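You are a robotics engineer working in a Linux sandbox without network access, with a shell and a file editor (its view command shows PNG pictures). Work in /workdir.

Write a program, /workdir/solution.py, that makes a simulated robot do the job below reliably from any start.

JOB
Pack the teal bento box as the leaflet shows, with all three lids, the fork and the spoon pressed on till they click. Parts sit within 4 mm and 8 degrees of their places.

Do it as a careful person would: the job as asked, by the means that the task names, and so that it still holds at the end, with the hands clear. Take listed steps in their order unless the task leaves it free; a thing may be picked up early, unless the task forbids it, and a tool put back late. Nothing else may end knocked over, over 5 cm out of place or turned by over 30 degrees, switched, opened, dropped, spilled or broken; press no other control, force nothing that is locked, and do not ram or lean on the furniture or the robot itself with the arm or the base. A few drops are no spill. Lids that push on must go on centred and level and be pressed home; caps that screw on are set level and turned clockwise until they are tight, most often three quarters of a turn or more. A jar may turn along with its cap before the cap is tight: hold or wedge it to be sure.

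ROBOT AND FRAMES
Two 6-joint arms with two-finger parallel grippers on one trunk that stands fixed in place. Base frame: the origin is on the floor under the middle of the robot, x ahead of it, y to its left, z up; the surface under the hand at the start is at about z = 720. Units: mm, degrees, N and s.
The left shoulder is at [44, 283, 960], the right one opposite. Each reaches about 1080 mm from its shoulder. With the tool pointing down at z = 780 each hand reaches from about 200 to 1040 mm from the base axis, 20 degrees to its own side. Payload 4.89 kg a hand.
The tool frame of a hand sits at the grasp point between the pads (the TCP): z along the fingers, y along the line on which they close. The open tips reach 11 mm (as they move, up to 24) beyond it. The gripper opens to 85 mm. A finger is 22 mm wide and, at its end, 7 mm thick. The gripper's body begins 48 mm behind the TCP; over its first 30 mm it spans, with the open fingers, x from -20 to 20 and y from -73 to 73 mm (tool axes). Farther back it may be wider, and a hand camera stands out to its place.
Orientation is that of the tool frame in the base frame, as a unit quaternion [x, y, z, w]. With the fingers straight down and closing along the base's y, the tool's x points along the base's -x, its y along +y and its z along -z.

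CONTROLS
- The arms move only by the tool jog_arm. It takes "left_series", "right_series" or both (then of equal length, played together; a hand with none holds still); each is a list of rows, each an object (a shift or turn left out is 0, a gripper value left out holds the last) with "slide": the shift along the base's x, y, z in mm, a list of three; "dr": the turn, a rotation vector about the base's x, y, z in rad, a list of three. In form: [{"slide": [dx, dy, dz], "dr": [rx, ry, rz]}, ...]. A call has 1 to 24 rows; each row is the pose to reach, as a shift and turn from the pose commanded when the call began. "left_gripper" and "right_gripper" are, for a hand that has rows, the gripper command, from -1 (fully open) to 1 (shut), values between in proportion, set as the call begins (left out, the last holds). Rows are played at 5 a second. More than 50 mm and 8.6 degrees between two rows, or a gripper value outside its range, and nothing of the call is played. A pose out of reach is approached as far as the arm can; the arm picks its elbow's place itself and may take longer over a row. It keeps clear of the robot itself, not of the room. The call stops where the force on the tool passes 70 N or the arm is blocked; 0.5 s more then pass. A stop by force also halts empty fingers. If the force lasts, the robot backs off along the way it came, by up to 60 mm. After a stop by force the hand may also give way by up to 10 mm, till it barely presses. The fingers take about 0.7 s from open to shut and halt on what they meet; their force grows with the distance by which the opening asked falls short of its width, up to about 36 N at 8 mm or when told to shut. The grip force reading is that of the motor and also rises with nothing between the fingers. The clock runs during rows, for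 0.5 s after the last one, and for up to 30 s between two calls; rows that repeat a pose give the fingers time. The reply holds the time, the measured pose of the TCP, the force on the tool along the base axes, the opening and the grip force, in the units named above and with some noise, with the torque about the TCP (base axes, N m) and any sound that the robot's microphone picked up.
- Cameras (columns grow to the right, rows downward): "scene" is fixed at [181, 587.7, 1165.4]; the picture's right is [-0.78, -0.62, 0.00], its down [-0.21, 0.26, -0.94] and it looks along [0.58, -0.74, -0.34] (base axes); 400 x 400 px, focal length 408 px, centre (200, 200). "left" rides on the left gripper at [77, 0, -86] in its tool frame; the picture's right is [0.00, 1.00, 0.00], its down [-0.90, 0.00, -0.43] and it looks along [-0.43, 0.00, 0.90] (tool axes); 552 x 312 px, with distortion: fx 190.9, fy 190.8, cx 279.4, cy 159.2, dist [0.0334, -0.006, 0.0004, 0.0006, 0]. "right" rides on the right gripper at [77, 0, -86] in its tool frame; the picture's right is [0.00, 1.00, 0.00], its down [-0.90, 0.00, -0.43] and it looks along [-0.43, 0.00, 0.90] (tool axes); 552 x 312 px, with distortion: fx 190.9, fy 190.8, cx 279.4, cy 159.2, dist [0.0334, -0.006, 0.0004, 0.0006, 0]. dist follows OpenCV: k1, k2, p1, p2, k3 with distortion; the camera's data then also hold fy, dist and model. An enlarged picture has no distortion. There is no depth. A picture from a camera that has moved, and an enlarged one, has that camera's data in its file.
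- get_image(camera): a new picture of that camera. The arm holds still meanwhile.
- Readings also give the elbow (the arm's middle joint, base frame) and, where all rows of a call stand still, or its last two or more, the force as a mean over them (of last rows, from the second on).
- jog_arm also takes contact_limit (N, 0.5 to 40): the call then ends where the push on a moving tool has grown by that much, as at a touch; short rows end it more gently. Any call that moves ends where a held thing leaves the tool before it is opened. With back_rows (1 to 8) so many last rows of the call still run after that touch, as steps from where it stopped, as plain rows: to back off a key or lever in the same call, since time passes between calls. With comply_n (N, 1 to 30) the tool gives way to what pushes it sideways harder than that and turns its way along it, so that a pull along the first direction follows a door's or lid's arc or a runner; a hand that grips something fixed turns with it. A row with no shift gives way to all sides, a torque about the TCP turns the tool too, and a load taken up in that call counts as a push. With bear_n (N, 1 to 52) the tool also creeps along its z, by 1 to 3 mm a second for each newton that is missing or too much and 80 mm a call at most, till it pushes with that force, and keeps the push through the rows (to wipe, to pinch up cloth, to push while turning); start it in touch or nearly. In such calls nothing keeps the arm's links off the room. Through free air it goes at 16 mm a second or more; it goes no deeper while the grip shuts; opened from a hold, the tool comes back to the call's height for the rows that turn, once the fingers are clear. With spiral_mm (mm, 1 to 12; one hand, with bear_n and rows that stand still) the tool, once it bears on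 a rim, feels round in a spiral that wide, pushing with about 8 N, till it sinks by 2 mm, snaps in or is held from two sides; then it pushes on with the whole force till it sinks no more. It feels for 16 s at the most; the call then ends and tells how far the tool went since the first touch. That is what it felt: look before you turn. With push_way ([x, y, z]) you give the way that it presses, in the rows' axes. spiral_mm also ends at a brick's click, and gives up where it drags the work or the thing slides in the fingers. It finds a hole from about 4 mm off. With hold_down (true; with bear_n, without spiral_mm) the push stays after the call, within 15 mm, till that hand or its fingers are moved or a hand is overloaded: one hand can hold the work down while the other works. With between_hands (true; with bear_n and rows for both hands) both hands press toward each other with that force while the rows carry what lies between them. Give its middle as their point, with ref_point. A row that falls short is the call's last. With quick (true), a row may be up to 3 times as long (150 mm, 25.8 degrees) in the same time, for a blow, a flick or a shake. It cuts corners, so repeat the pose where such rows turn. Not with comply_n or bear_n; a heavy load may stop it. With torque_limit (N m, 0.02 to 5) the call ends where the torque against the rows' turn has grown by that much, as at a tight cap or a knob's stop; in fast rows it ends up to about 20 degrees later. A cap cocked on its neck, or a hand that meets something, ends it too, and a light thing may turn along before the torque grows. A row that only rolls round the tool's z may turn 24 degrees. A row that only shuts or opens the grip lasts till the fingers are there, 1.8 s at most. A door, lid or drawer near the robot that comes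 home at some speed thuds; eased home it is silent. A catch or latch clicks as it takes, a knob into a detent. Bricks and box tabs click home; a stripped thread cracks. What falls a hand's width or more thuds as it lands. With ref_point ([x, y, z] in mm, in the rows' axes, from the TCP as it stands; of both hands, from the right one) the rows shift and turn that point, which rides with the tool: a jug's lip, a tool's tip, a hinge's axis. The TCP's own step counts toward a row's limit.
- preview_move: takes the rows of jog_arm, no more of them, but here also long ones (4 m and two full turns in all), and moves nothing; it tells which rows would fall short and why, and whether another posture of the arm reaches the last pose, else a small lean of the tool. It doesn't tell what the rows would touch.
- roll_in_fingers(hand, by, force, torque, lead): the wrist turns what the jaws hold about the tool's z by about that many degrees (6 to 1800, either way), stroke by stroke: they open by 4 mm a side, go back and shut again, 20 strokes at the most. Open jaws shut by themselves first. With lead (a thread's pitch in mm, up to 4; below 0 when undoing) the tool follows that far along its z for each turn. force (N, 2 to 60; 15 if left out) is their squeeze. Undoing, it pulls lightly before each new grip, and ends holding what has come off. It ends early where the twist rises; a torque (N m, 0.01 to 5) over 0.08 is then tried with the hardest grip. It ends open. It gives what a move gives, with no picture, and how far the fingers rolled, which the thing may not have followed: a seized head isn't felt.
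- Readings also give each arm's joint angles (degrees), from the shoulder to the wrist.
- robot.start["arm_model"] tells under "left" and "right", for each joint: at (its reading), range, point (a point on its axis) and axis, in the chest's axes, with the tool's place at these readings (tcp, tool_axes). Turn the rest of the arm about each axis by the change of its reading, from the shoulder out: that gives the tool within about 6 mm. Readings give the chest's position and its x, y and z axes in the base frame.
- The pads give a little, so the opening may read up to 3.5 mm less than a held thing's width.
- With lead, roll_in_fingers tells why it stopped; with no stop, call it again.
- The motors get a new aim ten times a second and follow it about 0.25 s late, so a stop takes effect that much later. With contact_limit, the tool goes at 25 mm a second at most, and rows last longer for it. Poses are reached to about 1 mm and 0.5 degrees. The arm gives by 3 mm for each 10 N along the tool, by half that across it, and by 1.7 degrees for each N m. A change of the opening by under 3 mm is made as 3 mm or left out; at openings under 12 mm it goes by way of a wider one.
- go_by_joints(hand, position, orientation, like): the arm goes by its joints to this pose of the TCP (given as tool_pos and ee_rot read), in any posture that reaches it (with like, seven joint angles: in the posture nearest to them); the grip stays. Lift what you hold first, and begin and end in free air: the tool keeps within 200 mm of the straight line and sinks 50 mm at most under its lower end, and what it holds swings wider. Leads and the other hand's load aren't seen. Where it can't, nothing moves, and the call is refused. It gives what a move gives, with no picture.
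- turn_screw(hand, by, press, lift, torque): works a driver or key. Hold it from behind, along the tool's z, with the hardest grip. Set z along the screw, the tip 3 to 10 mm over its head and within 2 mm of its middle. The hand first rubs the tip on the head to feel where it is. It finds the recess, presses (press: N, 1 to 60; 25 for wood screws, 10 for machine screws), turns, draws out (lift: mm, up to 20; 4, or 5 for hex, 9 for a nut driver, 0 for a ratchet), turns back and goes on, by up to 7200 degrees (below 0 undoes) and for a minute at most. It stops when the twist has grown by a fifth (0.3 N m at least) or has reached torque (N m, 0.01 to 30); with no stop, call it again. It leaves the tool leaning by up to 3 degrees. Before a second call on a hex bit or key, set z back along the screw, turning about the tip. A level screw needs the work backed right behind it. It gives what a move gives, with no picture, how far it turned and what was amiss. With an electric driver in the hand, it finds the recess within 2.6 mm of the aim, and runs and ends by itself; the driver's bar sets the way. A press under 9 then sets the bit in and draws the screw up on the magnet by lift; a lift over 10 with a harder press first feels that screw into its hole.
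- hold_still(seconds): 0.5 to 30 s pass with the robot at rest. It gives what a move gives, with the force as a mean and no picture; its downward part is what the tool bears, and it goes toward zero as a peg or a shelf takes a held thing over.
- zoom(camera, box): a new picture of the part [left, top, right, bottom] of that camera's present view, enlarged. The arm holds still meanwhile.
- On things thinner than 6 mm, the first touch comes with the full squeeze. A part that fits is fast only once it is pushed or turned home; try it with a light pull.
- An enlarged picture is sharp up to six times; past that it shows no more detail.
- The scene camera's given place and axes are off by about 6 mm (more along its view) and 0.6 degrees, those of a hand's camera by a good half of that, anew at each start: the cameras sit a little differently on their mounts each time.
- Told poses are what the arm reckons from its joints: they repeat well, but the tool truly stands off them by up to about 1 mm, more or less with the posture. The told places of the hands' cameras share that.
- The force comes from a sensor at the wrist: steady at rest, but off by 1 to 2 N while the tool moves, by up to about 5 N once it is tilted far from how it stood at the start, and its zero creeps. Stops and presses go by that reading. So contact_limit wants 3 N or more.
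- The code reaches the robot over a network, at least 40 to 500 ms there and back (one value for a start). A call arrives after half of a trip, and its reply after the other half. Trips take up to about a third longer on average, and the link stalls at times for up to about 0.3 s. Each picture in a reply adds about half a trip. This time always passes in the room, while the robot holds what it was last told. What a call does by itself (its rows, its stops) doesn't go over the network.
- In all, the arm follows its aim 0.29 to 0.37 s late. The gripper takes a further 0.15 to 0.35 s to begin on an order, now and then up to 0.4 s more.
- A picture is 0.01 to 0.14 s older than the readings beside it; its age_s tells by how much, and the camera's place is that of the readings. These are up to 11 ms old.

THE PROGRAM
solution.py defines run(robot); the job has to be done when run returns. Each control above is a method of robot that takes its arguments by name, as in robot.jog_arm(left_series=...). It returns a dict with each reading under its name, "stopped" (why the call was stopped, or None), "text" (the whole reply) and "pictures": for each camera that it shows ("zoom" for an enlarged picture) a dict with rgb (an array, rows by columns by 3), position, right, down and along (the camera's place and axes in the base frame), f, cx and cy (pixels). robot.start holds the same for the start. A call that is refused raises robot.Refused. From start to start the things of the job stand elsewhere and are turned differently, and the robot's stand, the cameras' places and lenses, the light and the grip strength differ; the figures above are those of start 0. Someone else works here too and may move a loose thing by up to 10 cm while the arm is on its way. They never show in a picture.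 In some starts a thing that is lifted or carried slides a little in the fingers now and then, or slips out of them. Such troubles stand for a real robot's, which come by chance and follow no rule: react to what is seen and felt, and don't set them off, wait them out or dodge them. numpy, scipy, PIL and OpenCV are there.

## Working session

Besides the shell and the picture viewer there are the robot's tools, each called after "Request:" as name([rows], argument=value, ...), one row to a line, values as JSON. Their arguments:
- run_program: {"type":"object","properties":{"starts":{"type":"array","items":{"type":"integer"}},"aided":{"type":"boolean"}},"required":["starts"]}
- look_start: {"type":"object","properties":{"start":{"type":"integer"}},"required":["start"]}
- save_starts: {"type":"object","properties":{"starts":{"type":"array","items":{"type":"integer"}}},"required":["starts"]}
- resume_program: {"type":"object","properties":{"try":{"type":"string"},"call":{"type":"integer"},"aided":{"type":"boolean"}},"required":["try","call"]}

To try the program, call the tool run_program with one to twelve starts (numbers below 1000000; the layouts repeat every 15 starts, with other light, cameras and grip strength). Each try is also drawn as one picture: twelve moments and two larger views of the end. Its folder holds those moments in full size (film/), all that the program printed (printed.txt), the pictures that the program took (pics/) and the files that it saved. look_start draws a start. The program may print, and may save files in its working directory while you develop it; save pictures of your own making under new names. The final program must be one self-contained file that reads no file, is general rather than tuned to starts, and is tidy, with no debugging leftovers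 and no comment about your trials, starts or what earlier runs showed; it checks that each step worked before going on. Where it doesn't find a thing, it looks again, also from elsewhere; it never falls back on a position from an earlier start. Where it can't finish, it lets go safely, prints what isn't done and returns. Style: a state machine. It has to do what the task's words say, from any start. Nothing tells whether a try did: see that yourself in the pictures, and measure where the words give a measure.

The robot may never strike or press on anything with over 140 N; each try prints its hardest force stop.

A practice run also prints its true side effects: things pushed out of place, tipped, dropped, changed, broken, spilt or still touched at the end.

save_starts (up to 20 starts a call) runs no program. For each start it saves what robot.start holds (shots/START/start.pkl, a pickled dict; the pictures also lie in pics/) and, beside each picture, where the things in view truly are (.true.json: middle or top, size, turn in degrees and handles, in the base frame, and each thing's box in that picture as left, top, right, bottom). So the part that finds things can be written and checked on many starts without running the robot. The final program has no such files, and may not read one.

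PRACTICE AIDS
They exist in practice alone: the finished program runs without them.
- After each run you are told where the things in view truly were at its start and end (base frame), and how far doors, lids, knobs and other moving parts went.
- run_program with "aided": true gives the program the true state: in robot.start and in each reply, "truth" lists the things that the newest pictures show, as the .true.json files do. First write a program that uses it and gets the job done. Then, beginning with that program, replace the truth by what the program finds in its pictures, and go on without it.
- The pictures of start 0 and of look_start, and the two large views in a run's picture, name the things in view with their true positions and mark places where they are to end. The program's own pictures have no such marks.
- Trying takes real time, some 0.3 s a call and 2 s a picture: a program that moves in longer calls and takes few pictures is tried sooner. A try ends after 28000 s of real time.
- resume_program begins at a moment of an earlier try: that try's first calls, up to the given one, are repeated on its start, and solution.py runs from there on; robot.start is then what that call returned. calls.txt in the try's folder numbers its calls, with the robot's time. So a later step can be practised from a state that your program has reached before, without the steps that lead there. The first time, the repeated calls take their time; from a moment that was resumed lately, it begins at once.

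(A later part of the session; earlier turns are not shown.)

```bash
cd /workdir; cat src/d_parts.py src/e_plan.py
```

```text
# ---------------------------------------------------------------------------------------------
# The box and its parts. Each rests on its own z = 0, with its long side along x.
# ---------------------------------------------------------------------------------------------

TABLE_Z, BOARD_Z = 720.0, 729.0
BOARD = (-205, 125), (-420, 420)
FLOOR, RIM = 4.0, 48.0
SEAT_X, SEAT_Y, SLOT_Y = 37.0, 75.0, 37.0
BOX = Outline(("teal",), [block((-78.8, 78.8), (-113.8, 113.8), (0, RIM))])


def frame_walls(half_x, half_y, thickness, zs):
    return ([block((-half_x, half_x), (side * half_y, side * (half_y - thickness)), zs) for side in (1, -1)]
            + [block((side * half_x, side * (half_x - thickness)), (-half_y, half_y), zs) for side in (1, -1)])


def box_solids():
    ribs = [block((x * 68, x * 76), (y * 31, y * 43), (0, 40)) for x in (1, -1) for y in (1, -1)]
    return [block((-79, 79), (-114, 114), (0, 8))] + frame_walls(79, 114, 3, (0, RIM)) + ribs


def fixtures():
    """What stands fast on the board. The board's frame is that of the box as it is laid out."""
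    rests = [block((-176, -84), (y - 5, y + 5), (0, 8)) for y in (-289, -225)]
    racks = [block((x - 9, x + 9), (352, 403), (0, 12)) for x in (-25, 65)]
    return [block((-165, -135), (-5, 85), (0, 23))] + rests + racks


ROUND = tuple(range(0, 360, 5))
ANY_WAY, ACROSS, LENGTHWISE = ROUND[::3], (0, 180), (90, 270)
UPRIGHT, LYING, ON_SIDE, OVERTURNED = np.eye(4), turn("y", 90), turn("x", 90), turn("x", 180)


@dataclass
class Hold:
    """Where the jaws take a resting thing.

    They meet faces that lie `width` apart and end at height `top`, and reach down to height `low`.
    They stand at one of the `stations` along x, and close along y, turned by one of the `turns`.
    Round a lying cylinder they may lean sideways by one of the `rolls`.
    """
    width: float
    low: float
    top: float
    stations: tuple = (0,)
    turns: tuple = ACROSS
    asides: tuple = (0,)
    rolls: tuple = (0,)


@dataclass
class Rest:
    """A way for a thing to lie: its pose over the origin, and the holds that it then offers."""
    pose: np.ndarray
    holds: list


@dataclass(eq=False)
class Kind:
    """A sort of part. It looks the same after each of its `turns` about z, if `reversible` also overturned.

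    A soft one is squeezed by `give` mm only.
    """
    name: str
    outline: Outline
    rests: list
    turns: tuple = (0,)
    solids: list = None
    reversible: bool = False
    give: float = 0.0

    def __post_init__(self):
        self.solids = self.solids or self.outline.bodies
        self.points = np.vstack(self.solids)
        self.middle = (self.points.min(axis=0) + self.points.max(axis=0)) / 2
        self.radius = float(np.linalg.norm(self.points - self.middle, axis=1).max())
        self.rests = [Rest(self.settled(rest.pose), rest.holds) for rest in self.rests]
        self.shell = shell(*zip(self.points.min(axis=0), self.points.max(axis=0)), 15)
        self.skin = skin(self.solids, 160)
        body = self.outline.bodies[0]
        spots = body[np.linspace(0, len(body) - 1, 24).astype(int)]
        self.filling = np.vstack([share * spots + (1 - share) * body.mean(axis=0) for share in (0.2, 0.4, 0.6, 0.8)])

    def settled(self, pose):
        """A pose turned like the given one, with the middle over the origin and the lowest point at z = 0."""
        x, y, _ = apply(pose, self.middle)
        return shift(-x, -y, -apply(pose, self.points)[:, 2].min()) @ pose

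    def turned(self, pose, about):
        """The pose after a turn of the thing about its middle, in its own axes."""
        return pose @ shift(*self.middle) @ about @ shift(*-self.middle)


def spread_out(step, count):
    return (0, *(side * step * number for number in range(1, count + 1) for side in (1, -1)))


def divider():
    rests = [Rest(UPRIGHT, [Hold(3, 19, 36, spread_out(14, 3))]), Rest(ON_SIDE, [Hold(36, 0.6, 3, spread_out(14, 4))])]
    return Kind("divider", Outline(("lime",), [block((-75, 75), (-1.5, 1.5), (0, 36))]), rests, (0, 180), reversible=True)


def pot(name, colour):
    outline = Outline((colour,), [turned_body((23.6, 21.3), (23.6, 28.3))], [circle(23.6, 28.3), circle(21, 28.3)],
                      [turned_body((21.3, 0), (21.3, 22))])
    rests = [Rest(UPRIGHT, [Hold(47, 16, 28, turns=ANY_WAY)]),
             Rest(LYING, [Hold(47, 13, 34, (10,)), Hold(28.3, 22, 46, turns=LENGTHWISE)]),
             Rest(OVERTURNED, [Hold(42.6, 12, 28, turns=ANY_WAY)])]
    return Kind(name, outline, rests, ROUND, [turned_body((21, 0), (23.5, 21), (23.5, 28.3))])


def pot_lid():
    outline = Outline(("purple",), [turned_body((26.7, 0), (26.8, 9.5))], [circle(26.8, 9.5)])
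    flat = [Hold(53.6, 1.5, 9.5, turns=ANY_WAY)]
    rests = [Rest(UPRIGHT, flat), Rest(LYING, [Hold(53.6, 17, 37), Hold(9.5, 36, 53, turns=LENGTHWISE)]),
             Rest(OVERTURNED, flat)]
    return Kind("pot lid", outline, rests, ROUND)


def cup(name, *colours):
    body, food = turned_body((20.3, 0), (24, 25.4)), turned_body((19, 25), (17, 36))
    rests = [Rest(UPRIGHT, [Hold(47.5, 13, 25, turns=ANY_WAY)]),
             Rest(LYING, [Hold(47.5, 13, 34, (3,)), Hold(36, 20, 42, turns=LENGTHWISE)]),
             Rest(OVERTURNED, [Hold(47, 6, 20, turns=ANY_WAY)])]
    return Kind(name, Outline(colours, [body], vague=[food]), rests, ROUND, [body, food], give=5)


def wrap():
    rests = [Rest(UPRIGHT, [Hold(42, 10, 25, turns=ANY_WAY)]),
             Rest(LYING, [Hold(42, 11, 32, (2,)), Hold(25.5, 18, 41, turns=LENGTHWISE)])]
    return Kind("wrap", Outline(("warm",), [turned_body((20.8, 0), (20.9, 25.5))]), rests, ROUND, reversible=True, give=3)


def pick():
    head, stem = turned_body((6.35, 21.3), (6.35, 32.4), (4.4, 35)), turned_body((0.65, 0), (1.75, 5.6), (1.75, 22))
    lying = [Hold(12.7, 1.2, 9, (11.5, 7.5, 3.5)), Hold(12.7, 3.3, 8, (11.5, 7.5), rolls=(7, -7)),
             Hold(35, 1.2, 9, (0,), LENGTHWISE, (0, 5, -5)), Hold(3.5, 1.2, 8, (-10.5,))]
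    rests = [Rest(UPRIGHT, [Hold(12.7, 23, 33, turns=ANY_WAY)]), Rest(LYING, lying),
             Rest(OVERTURNED, [Hold(12.7, 3, 13, turns=ANY_WAY)])]
    return Kind("pick", Outline(("red",), [head, stem]), rests, ROUND)


def big_lid():
    plate = block((-117.8, 117.8), (-82.8, 82.8), (0, 10.8))
    tray = [wall + (0, -TRAY_Y, 0) for wall in frame_walls(64.3, 27.4, 2.7, (11, 16.6))]
    clips = [block((x - 4, x + 4), (y - 10.5, y + 10.5), (11, 25)) for x in (-18, 46) for y in (FORK_Y, SPOON_Y)]
    outline = Outline(("lime",), [plate], [rectangle((-61.7, 61.7), (-TRAY_Y - 24.7, -TRAY_Y + 24.7), 16.6)])
    return Kind("big lid", outline, [Rest(UPRIGHT, [Hold(12, 15, 34, spread_out(15, 2))])],
                solids=[plate, block((-45, 45), (-6, 6), (11, 35))] + tray + clips)


def ice_pack():
    outline = Outline(("blue",), [rounded_block((-60, 60), (-22.9, 22.9), (0, 17.8), 3.2)])
    rests = [Rest(UPRIGHT, [Hold(46, 7.5, 16, spread_out(15, 2))]), Rest(ON_SIDE, [Hold(18, 24, 44, spread_out(15, 3))])]
    return Kind("ice pack", outline, rests, (0, 180), reversible=True)


def cutlery(name, colour, head):
    handle = rounded_block((-25.5, 63), (-6.45, 6.45), (0, 9.2), 3)
    off_ground = Hold(13, 1.2, 8, (13, 5, 22, -8, 34))
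    rests = [Rest(UPRIGHT, [Hold(13, -1.5, 8, (13, 5, 22)), off_ground]),
             Rest(OVERTURNED, [Hold(13, 1.2, 8, (13, -12, 34, 52))])]
    return Kind(name, Outline((colour,), [handle, head]), rests)


TRAY_Y, FORK_Y, SPOON_Y = 49.1, 32.0, 64.0
DIVIDER, POT_LID, WRAP, PICK, BIG_LID, ICE_PACK = divider(), pot_lid(), wrap(), pick(), big_lid(), ice_pack()
PEPPER_POT, TOFU_POT = pot("pepper pot", "pepper"), pot("tofu pot", "tofu")
CARROT_CUP, BROCCOLI_CUP = cup("carrot cup", "yellow", "orange"), cup("broccoli cup", "green")
FORK = cutlery("fork", "orange", np.array([(x, side * y, z) for x, y in ((-25.5, 6.5), (-35, 10.6), (-62.6, 10.6))
                                           for side in (1, -1) for z in (4, 6.3)]))
SPOON = cutlery("spoon", "pink", np.vstack([circle(1, 9) * (19, 13.1, 1), circle(1, 2) * (10, 7, 1)]) - (44.4, 0, 0))


@dataclass(eq=False)
class Thing:
    """One part, where it was last seen. Of a `vague` one only the spot is known, not how it lies."""
    kind: Kind
    pose: np.ndarray
    vague: bool = False
    packed: bool = False

    @property
    def middle(self):
        return apply(self.pose, self.kind.middle)

    def bodies(self):
        return [apply(self.pose, solid) for solid in self.kind.solids]


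def resting_frame(kind, pose):
    """The rest that is nearest to the thing's pose, and the frame, level or not, in which it rests so."""
    downhill = math.degrees(math.atan2(-pose[2, 1], -pose[2, 0]))
    options = [(rest, pose @ turn("z", about) @ inverse(rest.pose))
               for rest in kind.rests for about in ((downhill,) if kind.turns is ROUND else kind.turns)]
    return max(options, key=lambda option: option[1][2, 2])


# ---------------------------------------------------------------------------------------------
# Planning
# ---------------------------------------------------------------------------------------------

HOVER = 45.0
TILTS = (0, 8, -8, 16, -16, 24, -24, 32, -32, 40, -40, 48, -48, 56, -56)
AMPLE_ROOM = 14.0
# How much wider than a thing the jaws stand at the least, to take it, to let it go and to pass it on.
TAKING_GAP, LEAVING_GAP, PASSING_GAP = 5.0, 3.5, 16.0
# The leaflet leans back behind the board. It is kept clear of as if it were a stair with these heights.
LEAFLET_STEPS = (-9, 20, 45, 65, 80, 100, 130, 180, 240, 300)


class Prism:
    """The space under a convex body."""

    def __init__(self, body):
        corners = cv2.convexHull(body[:, :2].astype(np.float32))
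        corners = cv2.approxPolyDP(corners, 0.2, True)[:, 0].astype(float)
        normals = unit(np.roll(corners, -1, axis=0) - corners)[:, ::-1] * (1, -1)
        self.normals = normals * np.sign(normals[0] @ (corners[0] - corners.mean(axis=0)))
        self.offsets = np.sum(self.normals * corners, axis=1)
        self.low, self.high, self.top = corners.min(axis=0), corners.max(axis=0), body[:, 2].max()

    def near(self, balls, reach):
        """The numbers of the balls that come within `reach` of it from the side, and their distances."""
        x, y, _, radius = balls.T
        reach = reach + radius
        index = np.flatnonzero((x > self.low[0] - reach) & (x < self.high[0] + reach)
                               & (y > self.low[1] - reach) & (y < self.high[1] + reach))
        return index, (balls[index, :2] @ self.normals.T - self.offsets).max(axis=1) - radius[index]


class Terrain:
    """All that stands on and around the table."""

    def __init__(self, board, box, things):
        self.board = board
        ground = [block((-1500, 1500), (-1500, 1500), (TABLE_Z - BOARD_Z,)), block(*BOARD, (0,))]
        neighbours = [block((-400, 600), (side * 520, side * 1200), (120,)) for side in (1, -1)]
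        leaflet = [apply(shift(x=157) @ turn("z", about), block((0.55 * low, 400), (-255, 255), (high,)))
                   for low, high in zip(LEAFLET_STEPS, LEAFLET_STEPS[1:]) for about in (7, -7)]
        bodies = [apply(board, body) for body in ground + neighbours + leaflet + fixtures()]
        bodies += [apply(box, body) for body in box_solids()] + [body for thing in things for body in thing.bodies()]
        self.prisms = [Prism(body) for body in bodies]

    def room(self, balls, ample=AMPLE_ROOM):
        """How far each ball (x, y, z, radius) is, sideways, from all that reaches up to it."""
        flat = balls.reshape(-1, 4)
        order = np.argsort(flat[:, 2] - flat[:, 3])
        flat = np.asfortranarray(flat[order])
        bottoms, room = flat[:, 2] - flat[:, 3], np.full(len(flat), ample)
        for prism in self.prisms:
            index, gaps = prism.near(flat[:np.searchsorted(bottoms, prism.top + 0.5)], ample)
            room[order[index]] = np.minimum(room[order[index]], gaps)
        return room.reshape(balls.shape[:-1])

    def lift_for(self, balls, room):
        """How far the balls must rise to pass over all that lies within `room` of them."""
        flat = np.asfortranarray(balls.reshape(-1, 4))
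        lift = -np.inf
        for prism in self.prisms:
            index, gaps = prism.near(flat, room)
            close = flat[index[gaps < room]]
            lift = max(lift, np.max(prism.top - close[:, 2] + close[:, 3], initial=-np.inf))
        return lift

    def height(self, points):
        """The height of the highest thing under or over each point."""
        flat = np.asfortranarray(np.insert(points.reshape(-1, 3), 3, 0, axis=1))
        heights = np.full(len(flat), -np.inf)
        for prism in self.prisms:
            index, gaps = prism.near(flat, 0.0)
            heights[index[gaps < 0]] = np.maximum(heights[index[gaps < 0]], prism.top)
        return heights.reshape(points.shape[:-1])

    def shows(self, points, eye):
        """Which points can be seen from the eye."""
        rays = points[:, None] + np.arange(2, 120, 2.0)[:, None] * unit(eye - points)[:, None]
        return self.room(np.insert(rays + 2 * UP, 3, 0, axis=2), 1.0).min(axis=1) > 0.5


@cache
def jaw_pose(width, low, top, tilt):
    """The tool pose, tilted about y, whose pads reach down to `low` and meet the faces at x = 0."""
    pose = turn("y", tilt) @ DOWN
    pose[2, 3] = low - apply(pose, block((-11, 11), (0,), (tip_of(width),)))[:, 2].min()
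    pad = apply(pose, block(np.linspace(-11, 11, 23), (0,), tip_of(width) - np.arange(0, 36)))
    pose[0, 3] = -pad[pad[:, 2] <= top, 0].mean()
    return pose


def tools_for(kind, hold):
    """The tool poses of a hold in the frame that the thing rests in, and what each costs."""
    axis = shift(z=hold.width / 2)
    options = [(shift(station, aside) @ axis @ turn("x", roll) @ inverse(axis) @ turn("z", about)
                @ jaw_pose(hold.width, hold.low, hold.top, tilt),
                math.hypot(station - hold.stations[0], aside) / min(kind.radius / 6, 15))
               for station, aside, roll, about, tilt in product(hold.stations, hold.asides, hold.rolls, hold.turns, TILTS)]
    return [np.array(column) for column in zip(*options)]


def rate_poses(side, poses, opening, terrain):
    """For each tool pose: what it costs to go down to it with the jaws so open, and the room around them."""
    _, first, back = np.unique(np.round(poses.reshape(-1, 16) + 1e-4, 2) + 0.0, axis=0, return_index=True,
                               return_inverse=True)
    poses = poses[first]
    reach = np.minimum(spare_reach(side, poses), spare_reach(side, shift(z=HOVER) @ poses))
    roll = np.abs(roll_of(side, poses))
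    tilt = tilt_of(poses)
    able = (reach > 5) & (roll < ROLL_LIMIT) & (tilt < 62)
    rooms = np.zeros(len(poses))
    rooms[able] = terrain.room(robot_balls(side, poses[able], jaw_opening(opening))).min(axis=1)
    costs = 18 / np.maximum(rooms + 0.3, 0.3) + (tilt / 22) ** 2 + np.maximum(35 - reach, 0) / 10 + (roll / 170) ** 2
    return np.where(rooms > 0.2, costs, np.inf)[back.ravel()], rooms[back.ravel()]


@dataclass
class Move:
    """One hand's way of taking a thing and bringing it to `place`.

    That is its seat, unless it is `staged` on a free spot or passed to the other hand's `onward` move.
    """
    cost: float
    side: int
    grasp: np.ndarray
    width: float
    room: float
    place: np.ndarray
    staged: bool = False
    onward: "Move" = None


def cheapest(moves):
    return min(filter(None, moves), key=lambda move: move.cost, default=None)


def takings(kind, pose, side, terrain):
    """For each hold of the thing, the moves by which the hand can take it from the pose or leave it there."""
    rest, frame = resting_frame(kind, pose)
    for rank, hold in enumerate(rest.holds):
        tools, base = tools_for(kind, hold)
        costs, rooms = rate_poses(side, frame @ tools, hold.width + TAKING_GAP, terrain)
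        moves = [Move(cost, side, grasp, hold.width, room, pose)
                 for cost, grasp, room in zip(costs + base + 4 * rank, inverse(pose) @ frame @ tools, rooms) if cost < np.inf]
        if moves:
            yield moves


def plan_setting(moves, places, terrain):
    """The best of the moves, all by one hand and one hold, to end at one of the places; or None."""
    tools = np.array(places)[:, None] @ np.array([move.grasp for move in moves])
    costs = rate_poses(moves[0].side, tools.reshape(-1, 4, 4), moves[0].width + LEAVING_GAP, terrain)[0]
    costs = costs.reshape(len(places), -1) + [move.cost for move in moves]
    where, which = np.unravel_index(np.argmin(costs), costs.shape)
    return replace(moves[which], cost=costs.min(), place=places[where]) if costs.min() < np.inf else None


def plan_direct(kind, pose, places, terrain):
    """The best single move of a thing from its pose to one of the places, or None."""
    return cheapest(plan_setting(moves, places, terrain) for side in (1, -1) for moves in takings(kind, pose, side, terrain))


def hands_clear(first, second):
    """Whether the grippers of two moves keep apart, each also while it is open and drawn back."""
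    def balls(move, opening, backs):
        own = gripper_balls(round(jaw_opening(move.width + opening)))[::2]
        return np.vstack([np.column_stack([apply(move.grasp @ shift(z=-back), own[:, :3]), own[:, 3]]) for back in backs])

    for backs in ((0,), (30, 60)):
        for moving, still in ((first, second), (second, first)):
            one, other = balls(moving, PASSING_GAP, backs), balls(still, 0, (0,))
            if np.min(cdist(one[:, :3], other[:, :3]) - one[:, 3:] - other[:, 3]) < 9:
                return False
    return True


def plan_meeting(first, second, terrain):
    """The first move, ending in front of the box with both hands leaning alike toward the thing; or None."""
    down, apart = unit(first.grasp[:3, 2] + second.grasp[:3, 2]), unit(first.grasp[:3, 2] - second.grasp[:3, 2])
    axes = np.array([first.side * np.cross(apart, down), -first.side * apart, -down])
    middle = shift(*-(first.grasp + second.grasp)[:3, 3] / 2)
    options = list(product((0, 60, -60), (70, 100, 130), (0, 15, -15, 30, -30)))
    poses = np.array([shift(terrain.board[0, 3] - 140, y, BOARD_Z + z) @ turn("z", about) @ pose_of(rotation=axes) @ middle
                      for y, z, about in options])
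    costs = sum(rate_poses(move.side, poses @ move.grasp, move.width + PASSING_GAP, terrain)[0] for move in (first, second))
    costs += [z / 30 + abs(about) / 10 for _, z, about in options]
    if costs.min() == np.inf:
        return None
    return replace(first, cost=first.cost + second.cost + costs.min() / 2, place=poses[np.argmin(costs)], onward=second)


def plan_passed(kind, pose, place, terrain):
    """The best move in which one hand takes the thing and the other takes it over and sets it down, or None."""
    moves = []
    for side in (1, -1):
        firsts, seconds = sum(takings(kind, pose, side, terrain), []), sum(takings(kind, place, -side, terrain), [])
        if firsts and seconds:
            cosines = np.array([move.grasp[:3, 2] for move in firsts]) @ np.array([move.grasp[:3, 2] for move in seconds]).T
            costs = np.add.outer([move.cost for move in firsts], [move.cost for move in seconds])
            fitting = np.argwhere((cosines > -0.45) & (cosines < 0.55))
            pairs = ((firsts[one], seconds[other]) for one, other in fitting[np.argsort(costs[tuple(fitting.T)])[:5000]])
            moves += [plan_meeting(*pair, terrain) for pair in islice((pair for pair in pairs if hands_clear(*pair)), 4)]
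    return cheapest(moves)


def plan_press(point, side, terrain):
    """The best tool pose for pressing down on the point with the shut fingers' tips, or None."""
    poses = np.array([shift(*point) @ turn("z", about) @ jaw_pose(0, 0, 0.2, tilt)
                      for about in ROUND[::3] for tilt in TILTS[:9]])
    costs = rate_poses(side, shift(z=1) @ poses, 0, terrain)[0]
    return poses[np.argmin(costs)] if np.isfinite(costs.min()) else None


def staging_places(kind, pose, terrain):
    """Poses on free spots of the board in which the thing lies as it does in the given pose."""
    lopsided = kind.turns is not ROUND or 10 < lean(pose) < 170
    rests = [turn("z", about) @ kind.settled(pose) for about in (range(0, 360, 45) if lopsided else (0,))]
    (front, back), (right, left) = BOARD
    edge = min(kind.radius + 10, 65)
    grid = apply(terrain.board, block(np.arange(front + edge, back - edge, 12), np.arange(right + edge, left - edge, 12), (0,)))
    places = []
    for rest in rests:
        footprint = np.unique((apply(rest, kind.shell) * (1, 1, 0)).round(1), axis=0)
        room = terrain.room(np.insert(grid[:, None] + footprint + 10 * UP, 3, 8, axis=2), 30.0).min(axis=1)
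        for _ in range(3 if lopsided else 6):
            if room.max() > 0:
                spot = grid[np.argmax(room - 0.005 * np.abs(grid[:, 1]))]
                places.append(shift(*spot) @ rest)
                room[np.linalg.norm(grid - spot, axis=1) < 90] = 0
    return places


def alike(kind, places):
    return [place @ turn("z", about) for place in places for about in kind.turns]


def plan_aside(kind, pose, terrain):
    """The best move of a thing to any free spot, where it lies much as it does now; or None."""
    spots = staging_places(kind, resting_frame(kind, pose)[0].pose, terrain)
    move = cheapest(plan_direct(kind, pose, alike(kind, [spot]), terrain) for spot in spots[::1 + len(spots) // 9])
    return move and replace(move, staged=True)


def plan_move(kind, pose, place, terrain):
    """The best next move toward the place: straight there, by way of a free spot, or from hand to hand."""
    moves = [plan_direct(kind, pose, alike(kind, [place]), terrain)]
    if moves[0] and moves[0].cost < 15:
        return moves[0]
    spots = [] if kind is DIVIDER else staging_places(kind, LYING if kind is PICK else UPRIGHT, terrain)
    onward = [(plan_direct(kind, spot, alike(kind, [place]), terrain), spot) for spot in spots]
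    onward = sorted((pair for pair in onward if pair[0]), key=lambda pair: pair[0].cost)[:10]
    for second, spot in onward:
        first = plan_direct(kind, pose, alike(kind, [spot]), terrain)
        if first:
            costs = sorted([first.cost, second.cost])
            moves.append(replace(first, cost=costs[1] + 0.2 * costs[0] + 4, staged=True))
    if not any(moves):
        moves = [plan_passed(kind, pose, place, terrain)]
        for _, spot in onward[:2]:
            first = plan_passed(kind, pose, spot, terrain)
            moves.append(first and replace(first, cost=first.cost + 4, onward=replace(first.onward, staged=True)))
    return cheapest(moves)
```

```bash
cd /workdir; cat src/f_hand.py; cat dev/dbg.py dev/x_stop.py dev/lg.sh dev/build.sh dev/ed.py
```

```text
# ---------------------------------------------------------------------------------------------
# A hand with its camera
# ---------------------------------------------------------------------------------------------

class Blocked(Exception):
    """A move did not end where it should."""


class Hand:
    """One arm: its readings, its moves and its pictures.

    `held` is the part between its fingers, with its pose in the tool frame. `board` is the board's
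    frame as this arm's joints tell it.
    """

    def __init__(self, robot, name):
        self.robot, self.name = robot, name
        self.side = 1 if name == "left" else -1
        self.lens = robot.start["pictures"][name]
        self.view_size = np.array(np.shape(self.lens["rgb"])[1::-1])
        self.mount, self.white, self.board, self.held = np.zeros(7), None, None, None
        self.heard_click = False
        self.read(robot.start)

    def read(self, reply):
        rotation = Rotation.from_quat(reply[self.name + "_ee_rot"]).as_matrix()
        self.pose = pose_of(reply[self.name + "_tool_pos"], rotation)
        self.width = float(np.clip(reply[self.name + "_grip_width"], 0, FULLY_OPEN + 1))
        self.force = np.array(reply[self.name + "_contact_force"])
        self.squeeze = reply[self.name + "_grasp_force"]

    def listen(self, reply):
        self.heard_click |= any(word in sound for sound in re.findall("heard:.*", reply["text"]) for word in ("snap", "click"))

    @property
    def load(self):
        """Points around what the hand carries, in the tool frame."""
        return apply(self.held.pose, self.held.kind.shell) if self.held else np.zeros((0, 3))

    def play(self, poses, opening=None, **options):
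        """Moves through the poses; returns why the move was stopped, or None."""
        if opening is not None:
            options[self.name + "_gripper"] = float(np.clip(1 - 2 * opening / FULLY_OPEN, -1, 1))
        poses = [row for start, end in zip([self.pose] + poses, poses) for row in rows_between(start, end, math.ceil(
            max(distance(start, end) / 48, np.linalg.norm(turn_between(start, end)) / 0.146, 1)))]
        for first in range(0, len(poses), 24):
            rows = [{"slide": (pose[:3, 3] - self.pose[:3, 3]).tolist(), "dr": turn_between(self.pose, pose).tolist()}
                    for pose in poses[first:first + 24]]
            reply = self.robot.jog_arm(**{self.name + "_series": rows}, **options)
            self.read(reply)
            self.listen(reply)
            if reply["stopped"]:
                return reply["stopped"]
        return None

    def grip(self, opening):
        if self.play([self.pose] * 4, opening):
            self.play([self.pose] * 4, opening)

    def grips(self, kind, width):
        """Whether the jaws bear on a thing of that kind and width."""
        return self.squeeze > 0.5 and max(width - kind.give - 7.5, 1.2) < self.width < width + 3

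    def take(self, thing, move):
        """Shuts the jaws on the thing, and tells whether they have it. A soft one is pinched as lightly as will do."""
        kind = thing.kind
        for tighter in (0, 1.2, 2.4) if kind.give else (10,):
            self.grip(move.width - kind.give - tighter)
            if self.grips(kind, move.width):
                self.held = Thing(kind, inverse(self.pose) @ thing.pose)
                self.held.pose[1, 3] = inverse(move.grasp)[1, 3]
                return True
            self.grip(jaw_opening(move.width + TAKING_GAP))
        return False

    def let_go(self, opening):
        self.held = None
        self.grip(opening)

    def slide(self, goal, step=25.0, **options):
        """Moves in a straight line and settles there."""
        return self.play(straight_path(self.side, self.pose, goal, step) + [goal], **options)

    def within_reach(self, pose, spare=4.0):
        """The pose, drawn level toward the shoulder as far as it takes to reach it."""
        inward = shift(*(2 * unit((SHOULDER * (1, self.side, 1) - pose[:3, 3]) * (1, 1, 0))))
        for _ in range(200):
            if spare_reach(self.side, pose) >= spare:
                break
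            pose = inward @ pose
        return pose

    def path_through(self, corners, step=40.0):
        return [row for start, end in zip(corners, corners[1:]) for row in straight_path(self.side, start, end, step)]

    def level_for(self, corners, terrain, opening):
        """The height of the TCP at which the hand and its load clear all along the way, seen or not."""
        rows = np.array(corners[:1] + self.path_through(corners, 20.0))
        rows[:, 2, 3] = 0
        carried = np.insert(np.vstack([apply(row, self.load) for row in rows]), 3, 0, axis=1)
        balls = np.vstack([robot_balls(self.side, rows, opening).reshape(-1, 4), carried])
        return max(terrain.lift_for(balls, 12.0), BOARD_Z + 36 - np.min(balls[:, 2] - balls[:, 3])) + 12.0

    def above(self, pose, terrain, opening):
        """The pose, raised clear of all around it."""
        level = self.level_for([pose], terrain, opening)
        return self.within_reach(shift(z=max(level - pose[2, 3], 25)) @ pose)

    def travel(self, goal, terrain, opening=None):
        """Goes up, across and down to the goal."""
        routes = []
        for back in (0, 70, 140):
            detour = [shift(x=-back) @ self.pose, shift(x=-back) @ goal] if back else []
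            corners = [self.pose] + detour + [goal]
            level = self.level_for(corners, terrain, max(self.width, opening or 0))
            routes.append((max(level, self.pose[2, 3], goal[2, 3]) + back / 10, level, corners))
        _, level, corners = min(routes, key=lambda route: route[0])
        high = [self.within_reach(shift(z=max(level - corner[2, 3], 0)) @ corner) for corner in corners]
        rows = []
        for leg in ([self.pose, high[0]], high, [high[-1], goal]):
            if distance(leg[0], leg[-1]) > 2 or leg is high:
                rows += [self.within_reach(row, 1.0) for row in self.path_through(leg) + [leg[-1]]]
        stopped = self.play(rows + [goal], opening)
        if stopped or distance(self.pose, goal) > 5:
            raise Blocked(stopped or "the hand fell short of its goal")

    def feel_to(self, goal):
        """Goes to the goal, unless it touches something; returns how far short of the goal it ended."""
        self.play(straight_path(self.side, self.pose, goal, 5.0) + [goal], contact_limit=6)
        return distance(self.pose, goal)

    def push_down(self, goal, force, firm=True):
        """Pushes slowly to the goal, if firm on against it, with that force; returns how far above it it ended."""
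        beyond = shift(z=(-0.6 * force - 3) * firm) @ goal
        step = max(0.8, distance(self.pose, beyond) / 22.5)
        self.play(straight_path(self.side, self.pose, beyond, step)[:24], contact_limit=force)
        return self.pose[2, 3] - goal[2, 3]

    def rise(self, height):
        stopped = self.slide(self.within_reach(shift(z=height) @ self.pose), 20.0)
        if stopped:
            raise Blocked(stopped)

    def peer(self, eye, target, terrain, roll=None, opening=FULLY_OPEN):
        """Brings the camera to look at the target from the eye, or from as near it as the arm gets."""
        roll = roll_of(self.side, self.pose) if roll is None else roll
        inward = 20 * unit((SHOULDER * (1, self.side, 1) - eye) * (1, 1, 0))
        options = []
        for steps in range(16):
            place = eye + steps * inward
            camera = frame_along(place, target - place + (1e-3, 0, 0))
            poses = np.array([camera @ turn("z", about) @ inverse(CAMERA) for about in range(0, 360, 10)])
            rolls, tilts = roll_of(self.side, poses), tilt_of(poses)
            able = (spare_reach(self.side, poses) > 25) & (np.abs(rolls) < ROLL_LIMIT) & (tilts < 60)
            able &= terrain.room(robot_balls(self.side, poses, FULLY_OPEN) - (0, 0, 20, 0)).min(axis=1) >= AMPLE_ROOM
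            costs = steps + np.abs(rolls - roll) / 30 + (tilts / 45) ** 2
            options += list(zip(costs[able], poses[able]))
        if not options:
            raise Blocked("there is no way to look at that spot")
        self.travel(min(options, key=lambda option: option[0])[1], terrain, opening)

    def picture(self, left, top, right, bottom):
        """An enlarged picture of that part of the camera's view, with the fingers marked as hiding it."""
        reply = self.robot.zoom(camera=self.name, box=[int(left), int(top), int(right), int(bottom)])
        picture = reply["pictures"]["zoom"]
        self.listen(reply)
        if self.white is None:
            self.white = white_of(picture["rgb"])
        view = View(picture, self.pose[:3, 3], self.mount, self.white)
        view.width, self.pose = self.width, view.tool
        for body in finger_bodies(self.width):
            view.hide(apply(view.tool, body), 1.5)
        return view

    def pixels_of(self, points, pose):
        """Where the points lie in the camera's whole view when the tool is at the pose."""
        local = apply(inverse(pose @ CAMERA @ nudged(np.eye(4), self.mount)), points)
        return local[:, :2] / np.maximum(local[:, 2:], 30) * self.lens["f"] + (self.lens["cx"], self.lens["cy"])

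    def drawn_back(self, pose, points):
        """The pose, raised and shifted toward the camera's side until the view takes in all the points."""
        for _ in range(6):
            pixels = self.pixels_of(points, pose)
            if np.all((pixels > 0) & (pixels < self.view_size)):
                break
            pose = self.within_reach(shift(*(8 * pose[:2, 0]), 10) @ pose)
        return pose

    def look_at(self, points):
        """A picture that shows the points as large as it can."""
        pixels = self.pixels_of(points, self.pose)
        low, high = np.clip([pixels.min(axis=0), pixels.max(axis=0)], 0, self.view_size)
        half = np.clip(np.max((high - low + 8) / self.view_size), 0.2, 0.8) * self.view_size / 2
        middle = np.clip((low + high) / 2, half, self.view_size - half)
        return self.picture(*(middle - half), *(middle + half))


# ---- development only ----
import pickle as _pk, re as _re, time as _time
_shots=[]; _fits=[]; _log=open('log.txt','w'); _S={}
def _p(*a):
    print('%4d'%_S['r'].n,*a,file=_log,flush=True)
_picture=Hand.picture
class _Spy:
    def __init__(s,r): s._r=r; s.start=r.start; s.Refused=r.Refused; s.last=r.start; s.n=0; s.truth={}; _S['r']=s
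    def __getattr__(s,k):
        f=getattr(s._r,k)
        def g(**kw):
            s.last=r=f(**kw); s.n+=1
            if k=='zoom' and 'heard' in r['text']: _p('   ZOOM heard',[l for l in r['text'].split('\n') if 'heard' in l])
            if k!='zoom':
                h='left' if 'left_series' in kw else 'right'
                extra=[l for l in r['text'].split('\n') if l and not _re.match(r'(t:|left_|right_|chest|truth|\w+ joints allow)',l)]
                if extra or 'contact_limit' in kw or 'bear_n' in kw or (_S.get('state') in ('grasp','release') and len(kw.get(h+'_series',()))==4):
                    _p('    ',h[0],{a:b for a,b in kw.items() if 'series' not in a and 'gripper' not in a},np.array(r[h+'_tool_pos']),'F',np.array(r[h+'_contact_force']),'w',r[h+'_grip_width'],r[h+'_grasp_force'],_re.sub(r'\(\w+ hand\)|; the commanded pose is now the measured one|the force on the tool changed by as much as was asked|: ; the commanded pose now lies.*got|; the commanded pose now lies.*got','',' | '.join(extra))[:300])
            return r
        return g
def _pic(self,*b):
    v=_picture(self,*b); p=dict(self.robot.last['pictures']['zoom'])
    p['jpg']=cv2.imencode('.png',np.asarray(p.pop('rgb')))[1]
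    v.no=len(_shots)
    _shots.append(dict(p=p,pos=v.tool[:3,3].copy(),mount=self.mount.copy(),white=self.white,w=self.width,hand=self.name,call=self.robot.n,truth=self.robot.last.get('truth'),state=_S.get('state')))
    return v
Hand.picture=_pic
_kinds={k:v for k,v in list(globals().items()) if isinstance(v,Kind)}
def _oname(o): return next((k for k,v in _kinds.items() if v.outline is o),'BOX')
def _desc(a,b):
    return '%s rot %s'%(b[:3,3]-a[:3,3],np.degrees(turn_between(a,b)))
_fit=fit
def fit(outline,pose,views,spread,reach,*a,**k):
    r=_fit(outline,pose,views,spread,reach,*a,**k)
    if _S.get('state') not in ('survey','seek_box') or (outline is BOX and _S.get('state')=='survey'):
        _fits.append(dict(kind=_oname(outline),start=pose,pose=r.pose,views=[v.no for v in views],match=r.match,state=_S.get('state'),step=_S.get('step')))
        if _S.get('deep',0)==0: _p('     fit#%d'%(len(_fits)-1),_oname(outline),[v.no for v in views],'m %.2f sh %.2f'%(r.match,r.shown),r.pose[:3,3],'lean %.1f'%lean(r.pose),'d',_desc(pose,r.pose))
    return r
def _quiet(name):
    f=globals()[name]
    def g(*a,**k):
        n=len(_fits); _S['deep']=1
        try: r=f(*a,**k)
        finally: _S['deep']=0
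        F=_fits[n:]; i=next((j for j,x in enumerate(F) if x['match']==r.match and (name!='measure' or x['pose'] is r.pose)),0)
        if F and not _S.get('mute'): _p('     fit#%d'%(n+i),name,F[i]['views'],'m',' '.join(('*' if j==i else '')+'%.0f'%(100*x['match']) for j,x in enumerate(F)),'sh %.2f'%r.shown,F[i]['pose'][:3,3],'lean %.1f'%lean(F[i]['pose']),'d',_desc(a[1] if name=='measure' else F[0]['start'],F[i]['pose']))
        return r
    globals()[name]=g
_quiet('measure'); _quiet('measure_held')
def _mute(name):
    f=globals()[name]
    def g(*a,**k):
        _S['deep']=1
        try: return f(*a,**k)
        finally: _S['deep']=0
    globals()[name]=g
_mute('follow_box'); _mute('still_there')
_search=search_pose; _searches=[]
def _kn(kind): return next(k for k,v in _kinds.items() if v is kind)
def search_pose(kind,spot,views,terrain,levels,hints):
    P=_S['packer']; _searches.append(dict(kind=_kn(kind),spot=spot,views=[v.no for v in views],board=P.hand.board,box=P.box,levels=levels,call=P.robot.n,hints=hints,
        others=[(_kn(t.kind),t.pose) for t in P.things if t is not P.thing and not t.vague]))
    _S['mute']=1
    try: r=_search(kind,spot,views,terrain,levels,hints)
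    finally: _S['mute']=0
    _p('     search#%d'%(len(_searches)-1),[v.no for v in views],r and 'm %.2f fit#%d'%(r.match,next(i for i,f in enumerate(_fits) if f['pose'] is r.pose)))
    return r
_bel=believable
def believable(kind,found,views,terrain):
    r=_bel(kind,found,views,terrain); s=colour_share(kind,found.pose,views,terrain)
    if not r or s<0.5 or found.match<0.55: _p('     believable',kind.name,r,'m %.2f share %.2f'%(found.match,s))
    return r
_states=[]
def _wrap(name):
    f=getattr(Packer,name)
    def g(self):
        _S['state']=name; _S['packer']=self; _S['step']=self.step.name if self.step else ''; t=_time.process_time()
        if name not in('choose','judge'): _p(name)
        if name in('choose','survey'): _states.append(dict(call=self.robot.n,name=name,board=self.hand.board,box=self.box,shot=len(_shots),things=[(_kn(t.kind),t.pose,t.vague,t.packed) for t in self.things]))
        try: nxt=f(self)
        except Exception as e:
            _p('  !!',repr(e)); raise
        finally:
            if _time.process_time()-t>4: _p('  cpu %.0fs'%(_time.process_time()-t))
        if name=='choose' and nxt in(self.sight,self.grasp):
            m=self.move; _p('=====',self.step.name,'try',self.step.tries,'LR'[m.side<0],'cost %.1f'%m.cost,'staged'*m.staged,('PASS w%.0f%s'%(m.onward.width,'s'*m.onward.staged) if m.onward else ''),'w',m.width,'room %.1f'%m.room,'tilt %.0f %.0f'%(lean(self.thing.pose@m.grasp@DOWN),lean(m.place@m.grasp@DOWN)),self.thing.middle)
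        if name=='survey': _p('  found',[(t.kind.name[:6],*t.middle.round().astype(int).tolist()) for t in self.things if not t.packed and (t.vague or self.surveys==1)])
        if name=='calibrate_cameras':
            for h in self.hands.values(): _p(h.name,h.mount[:3],np.degrees(h.mount[3:6]),100*h.mount[6:],h.board[:3,3],heading(h.board))
        
        if name=='release': _p('  left at',_desc(self.move.place,self.thing.pose))
        if name=='judge': _p('  judged',self.thing.kind.name,np.array(self.errors_of(self.thing,self.step)) if self.thing.kind is self.step.kind else '',self.thing.packed,'->',nxt.__name__)
        if name=='examine':
            th=self.thing; T=[t for t in self.robot.last.get('truth') or _shots[-1]['truth'] or [] if 'centre' in t]; T=sorted(T,key=lambda t:np.linalg.norm(t['centre']-th.middle)+100*(th.kind.name.split()[-1] not in t['name']))
            _p('  examined',th.kind.name,nxt.__name__,th.middle,'lean %.0f'%lean(th.pose),'TRUE',*([T[0][k] for k in('name','centre','tilt','yaw')] if T else ''))
        if name in('make_room','put_aside','recover'): _p('  ->',nxt and nxt.__name__,self.thing and self.thing.kind.name)
        if name in('inspect','realign'): _p('  box',_desc(self.hand.board,self.box))
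        if name=='inspect': _p('  undone',[s.name for s in self.steps if s.thing is None][:3])
        if _S.get('stop') and _S['stop'](self,name): return None
        return nxt
    g.__name__=name; setattr(Packer,name,g)
for _n in ('seek_box calibrate_cameras survey choose sight grasp carry set_down release press check recover finish inspect make_room put_aside examine judge hand_over realign').split():
    if hasattr(Packer,_n): _wrap(_n)
_run=run
def run(robot):
    np.set_printoptions(precision=1,suppress=True,linewidth=200)
    _S['r']=spy=_Spy(robot); import os; _p(os.getcwd())
    try: _run(spy)
    finally: _pk.dump(_shots,open('shots.pkl','wb')); _pk.dump(_fits,open('fits.pkl','wb')); _pk.dump(_searches,open('searches.pkl','wb')); _pk.dump(_states,open('states.pkl','wb')); _log.close()
def _stop(self,name):
    return self.troubles>=12 or (self.step is not None and self.step.tries>=9) or self.robot.n>1100
_S['stop']=_stop
#!/bin/bash
# lg.sh run [from] [to]
awk -v a=${2:-0} -v b=${3:-99999} '$1>=a && $1<=b' /workdir/runs/$1/log.txt | grep -vE '^ *[0-9]+ (sight|grasp|carry|set_down|release|check|recover|realign|examine|put_aside)$|fit#[0-9]+ BOX| cpu ' | sed -E 's/ +/ /g; s/\[ /[/g; s/ \]/]/g; s/\{.contact_limit.: ([0-9.]+)\}/cl\1/; s/ \{\}//; s/stopped in //' | cut -c1-${W:-170}
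#!/bin/bash
cd /workdir; cat src/[a-y]_*.py > solution.py
[ "$1" = final ] || cat dev/dbg.py $1 >> solution.py
python -m py_compile solution.py && wc -l solution.py; rm -rf __pycache__
def sub(f,a,b):
    f='/workdir/'+f; s=open(f).read(); assert s.count(a)==1,(f,a,s.count(a)); open(f,'w').write(s.replace(a,b))
def cut(f,a,b,new):
    f='/workdir/'+f; s=open(f).read(); i=s.index(a); j=s.index(b,i) if b else len(s); open(f,'w').write(s[:i]+new+s[j:])
```

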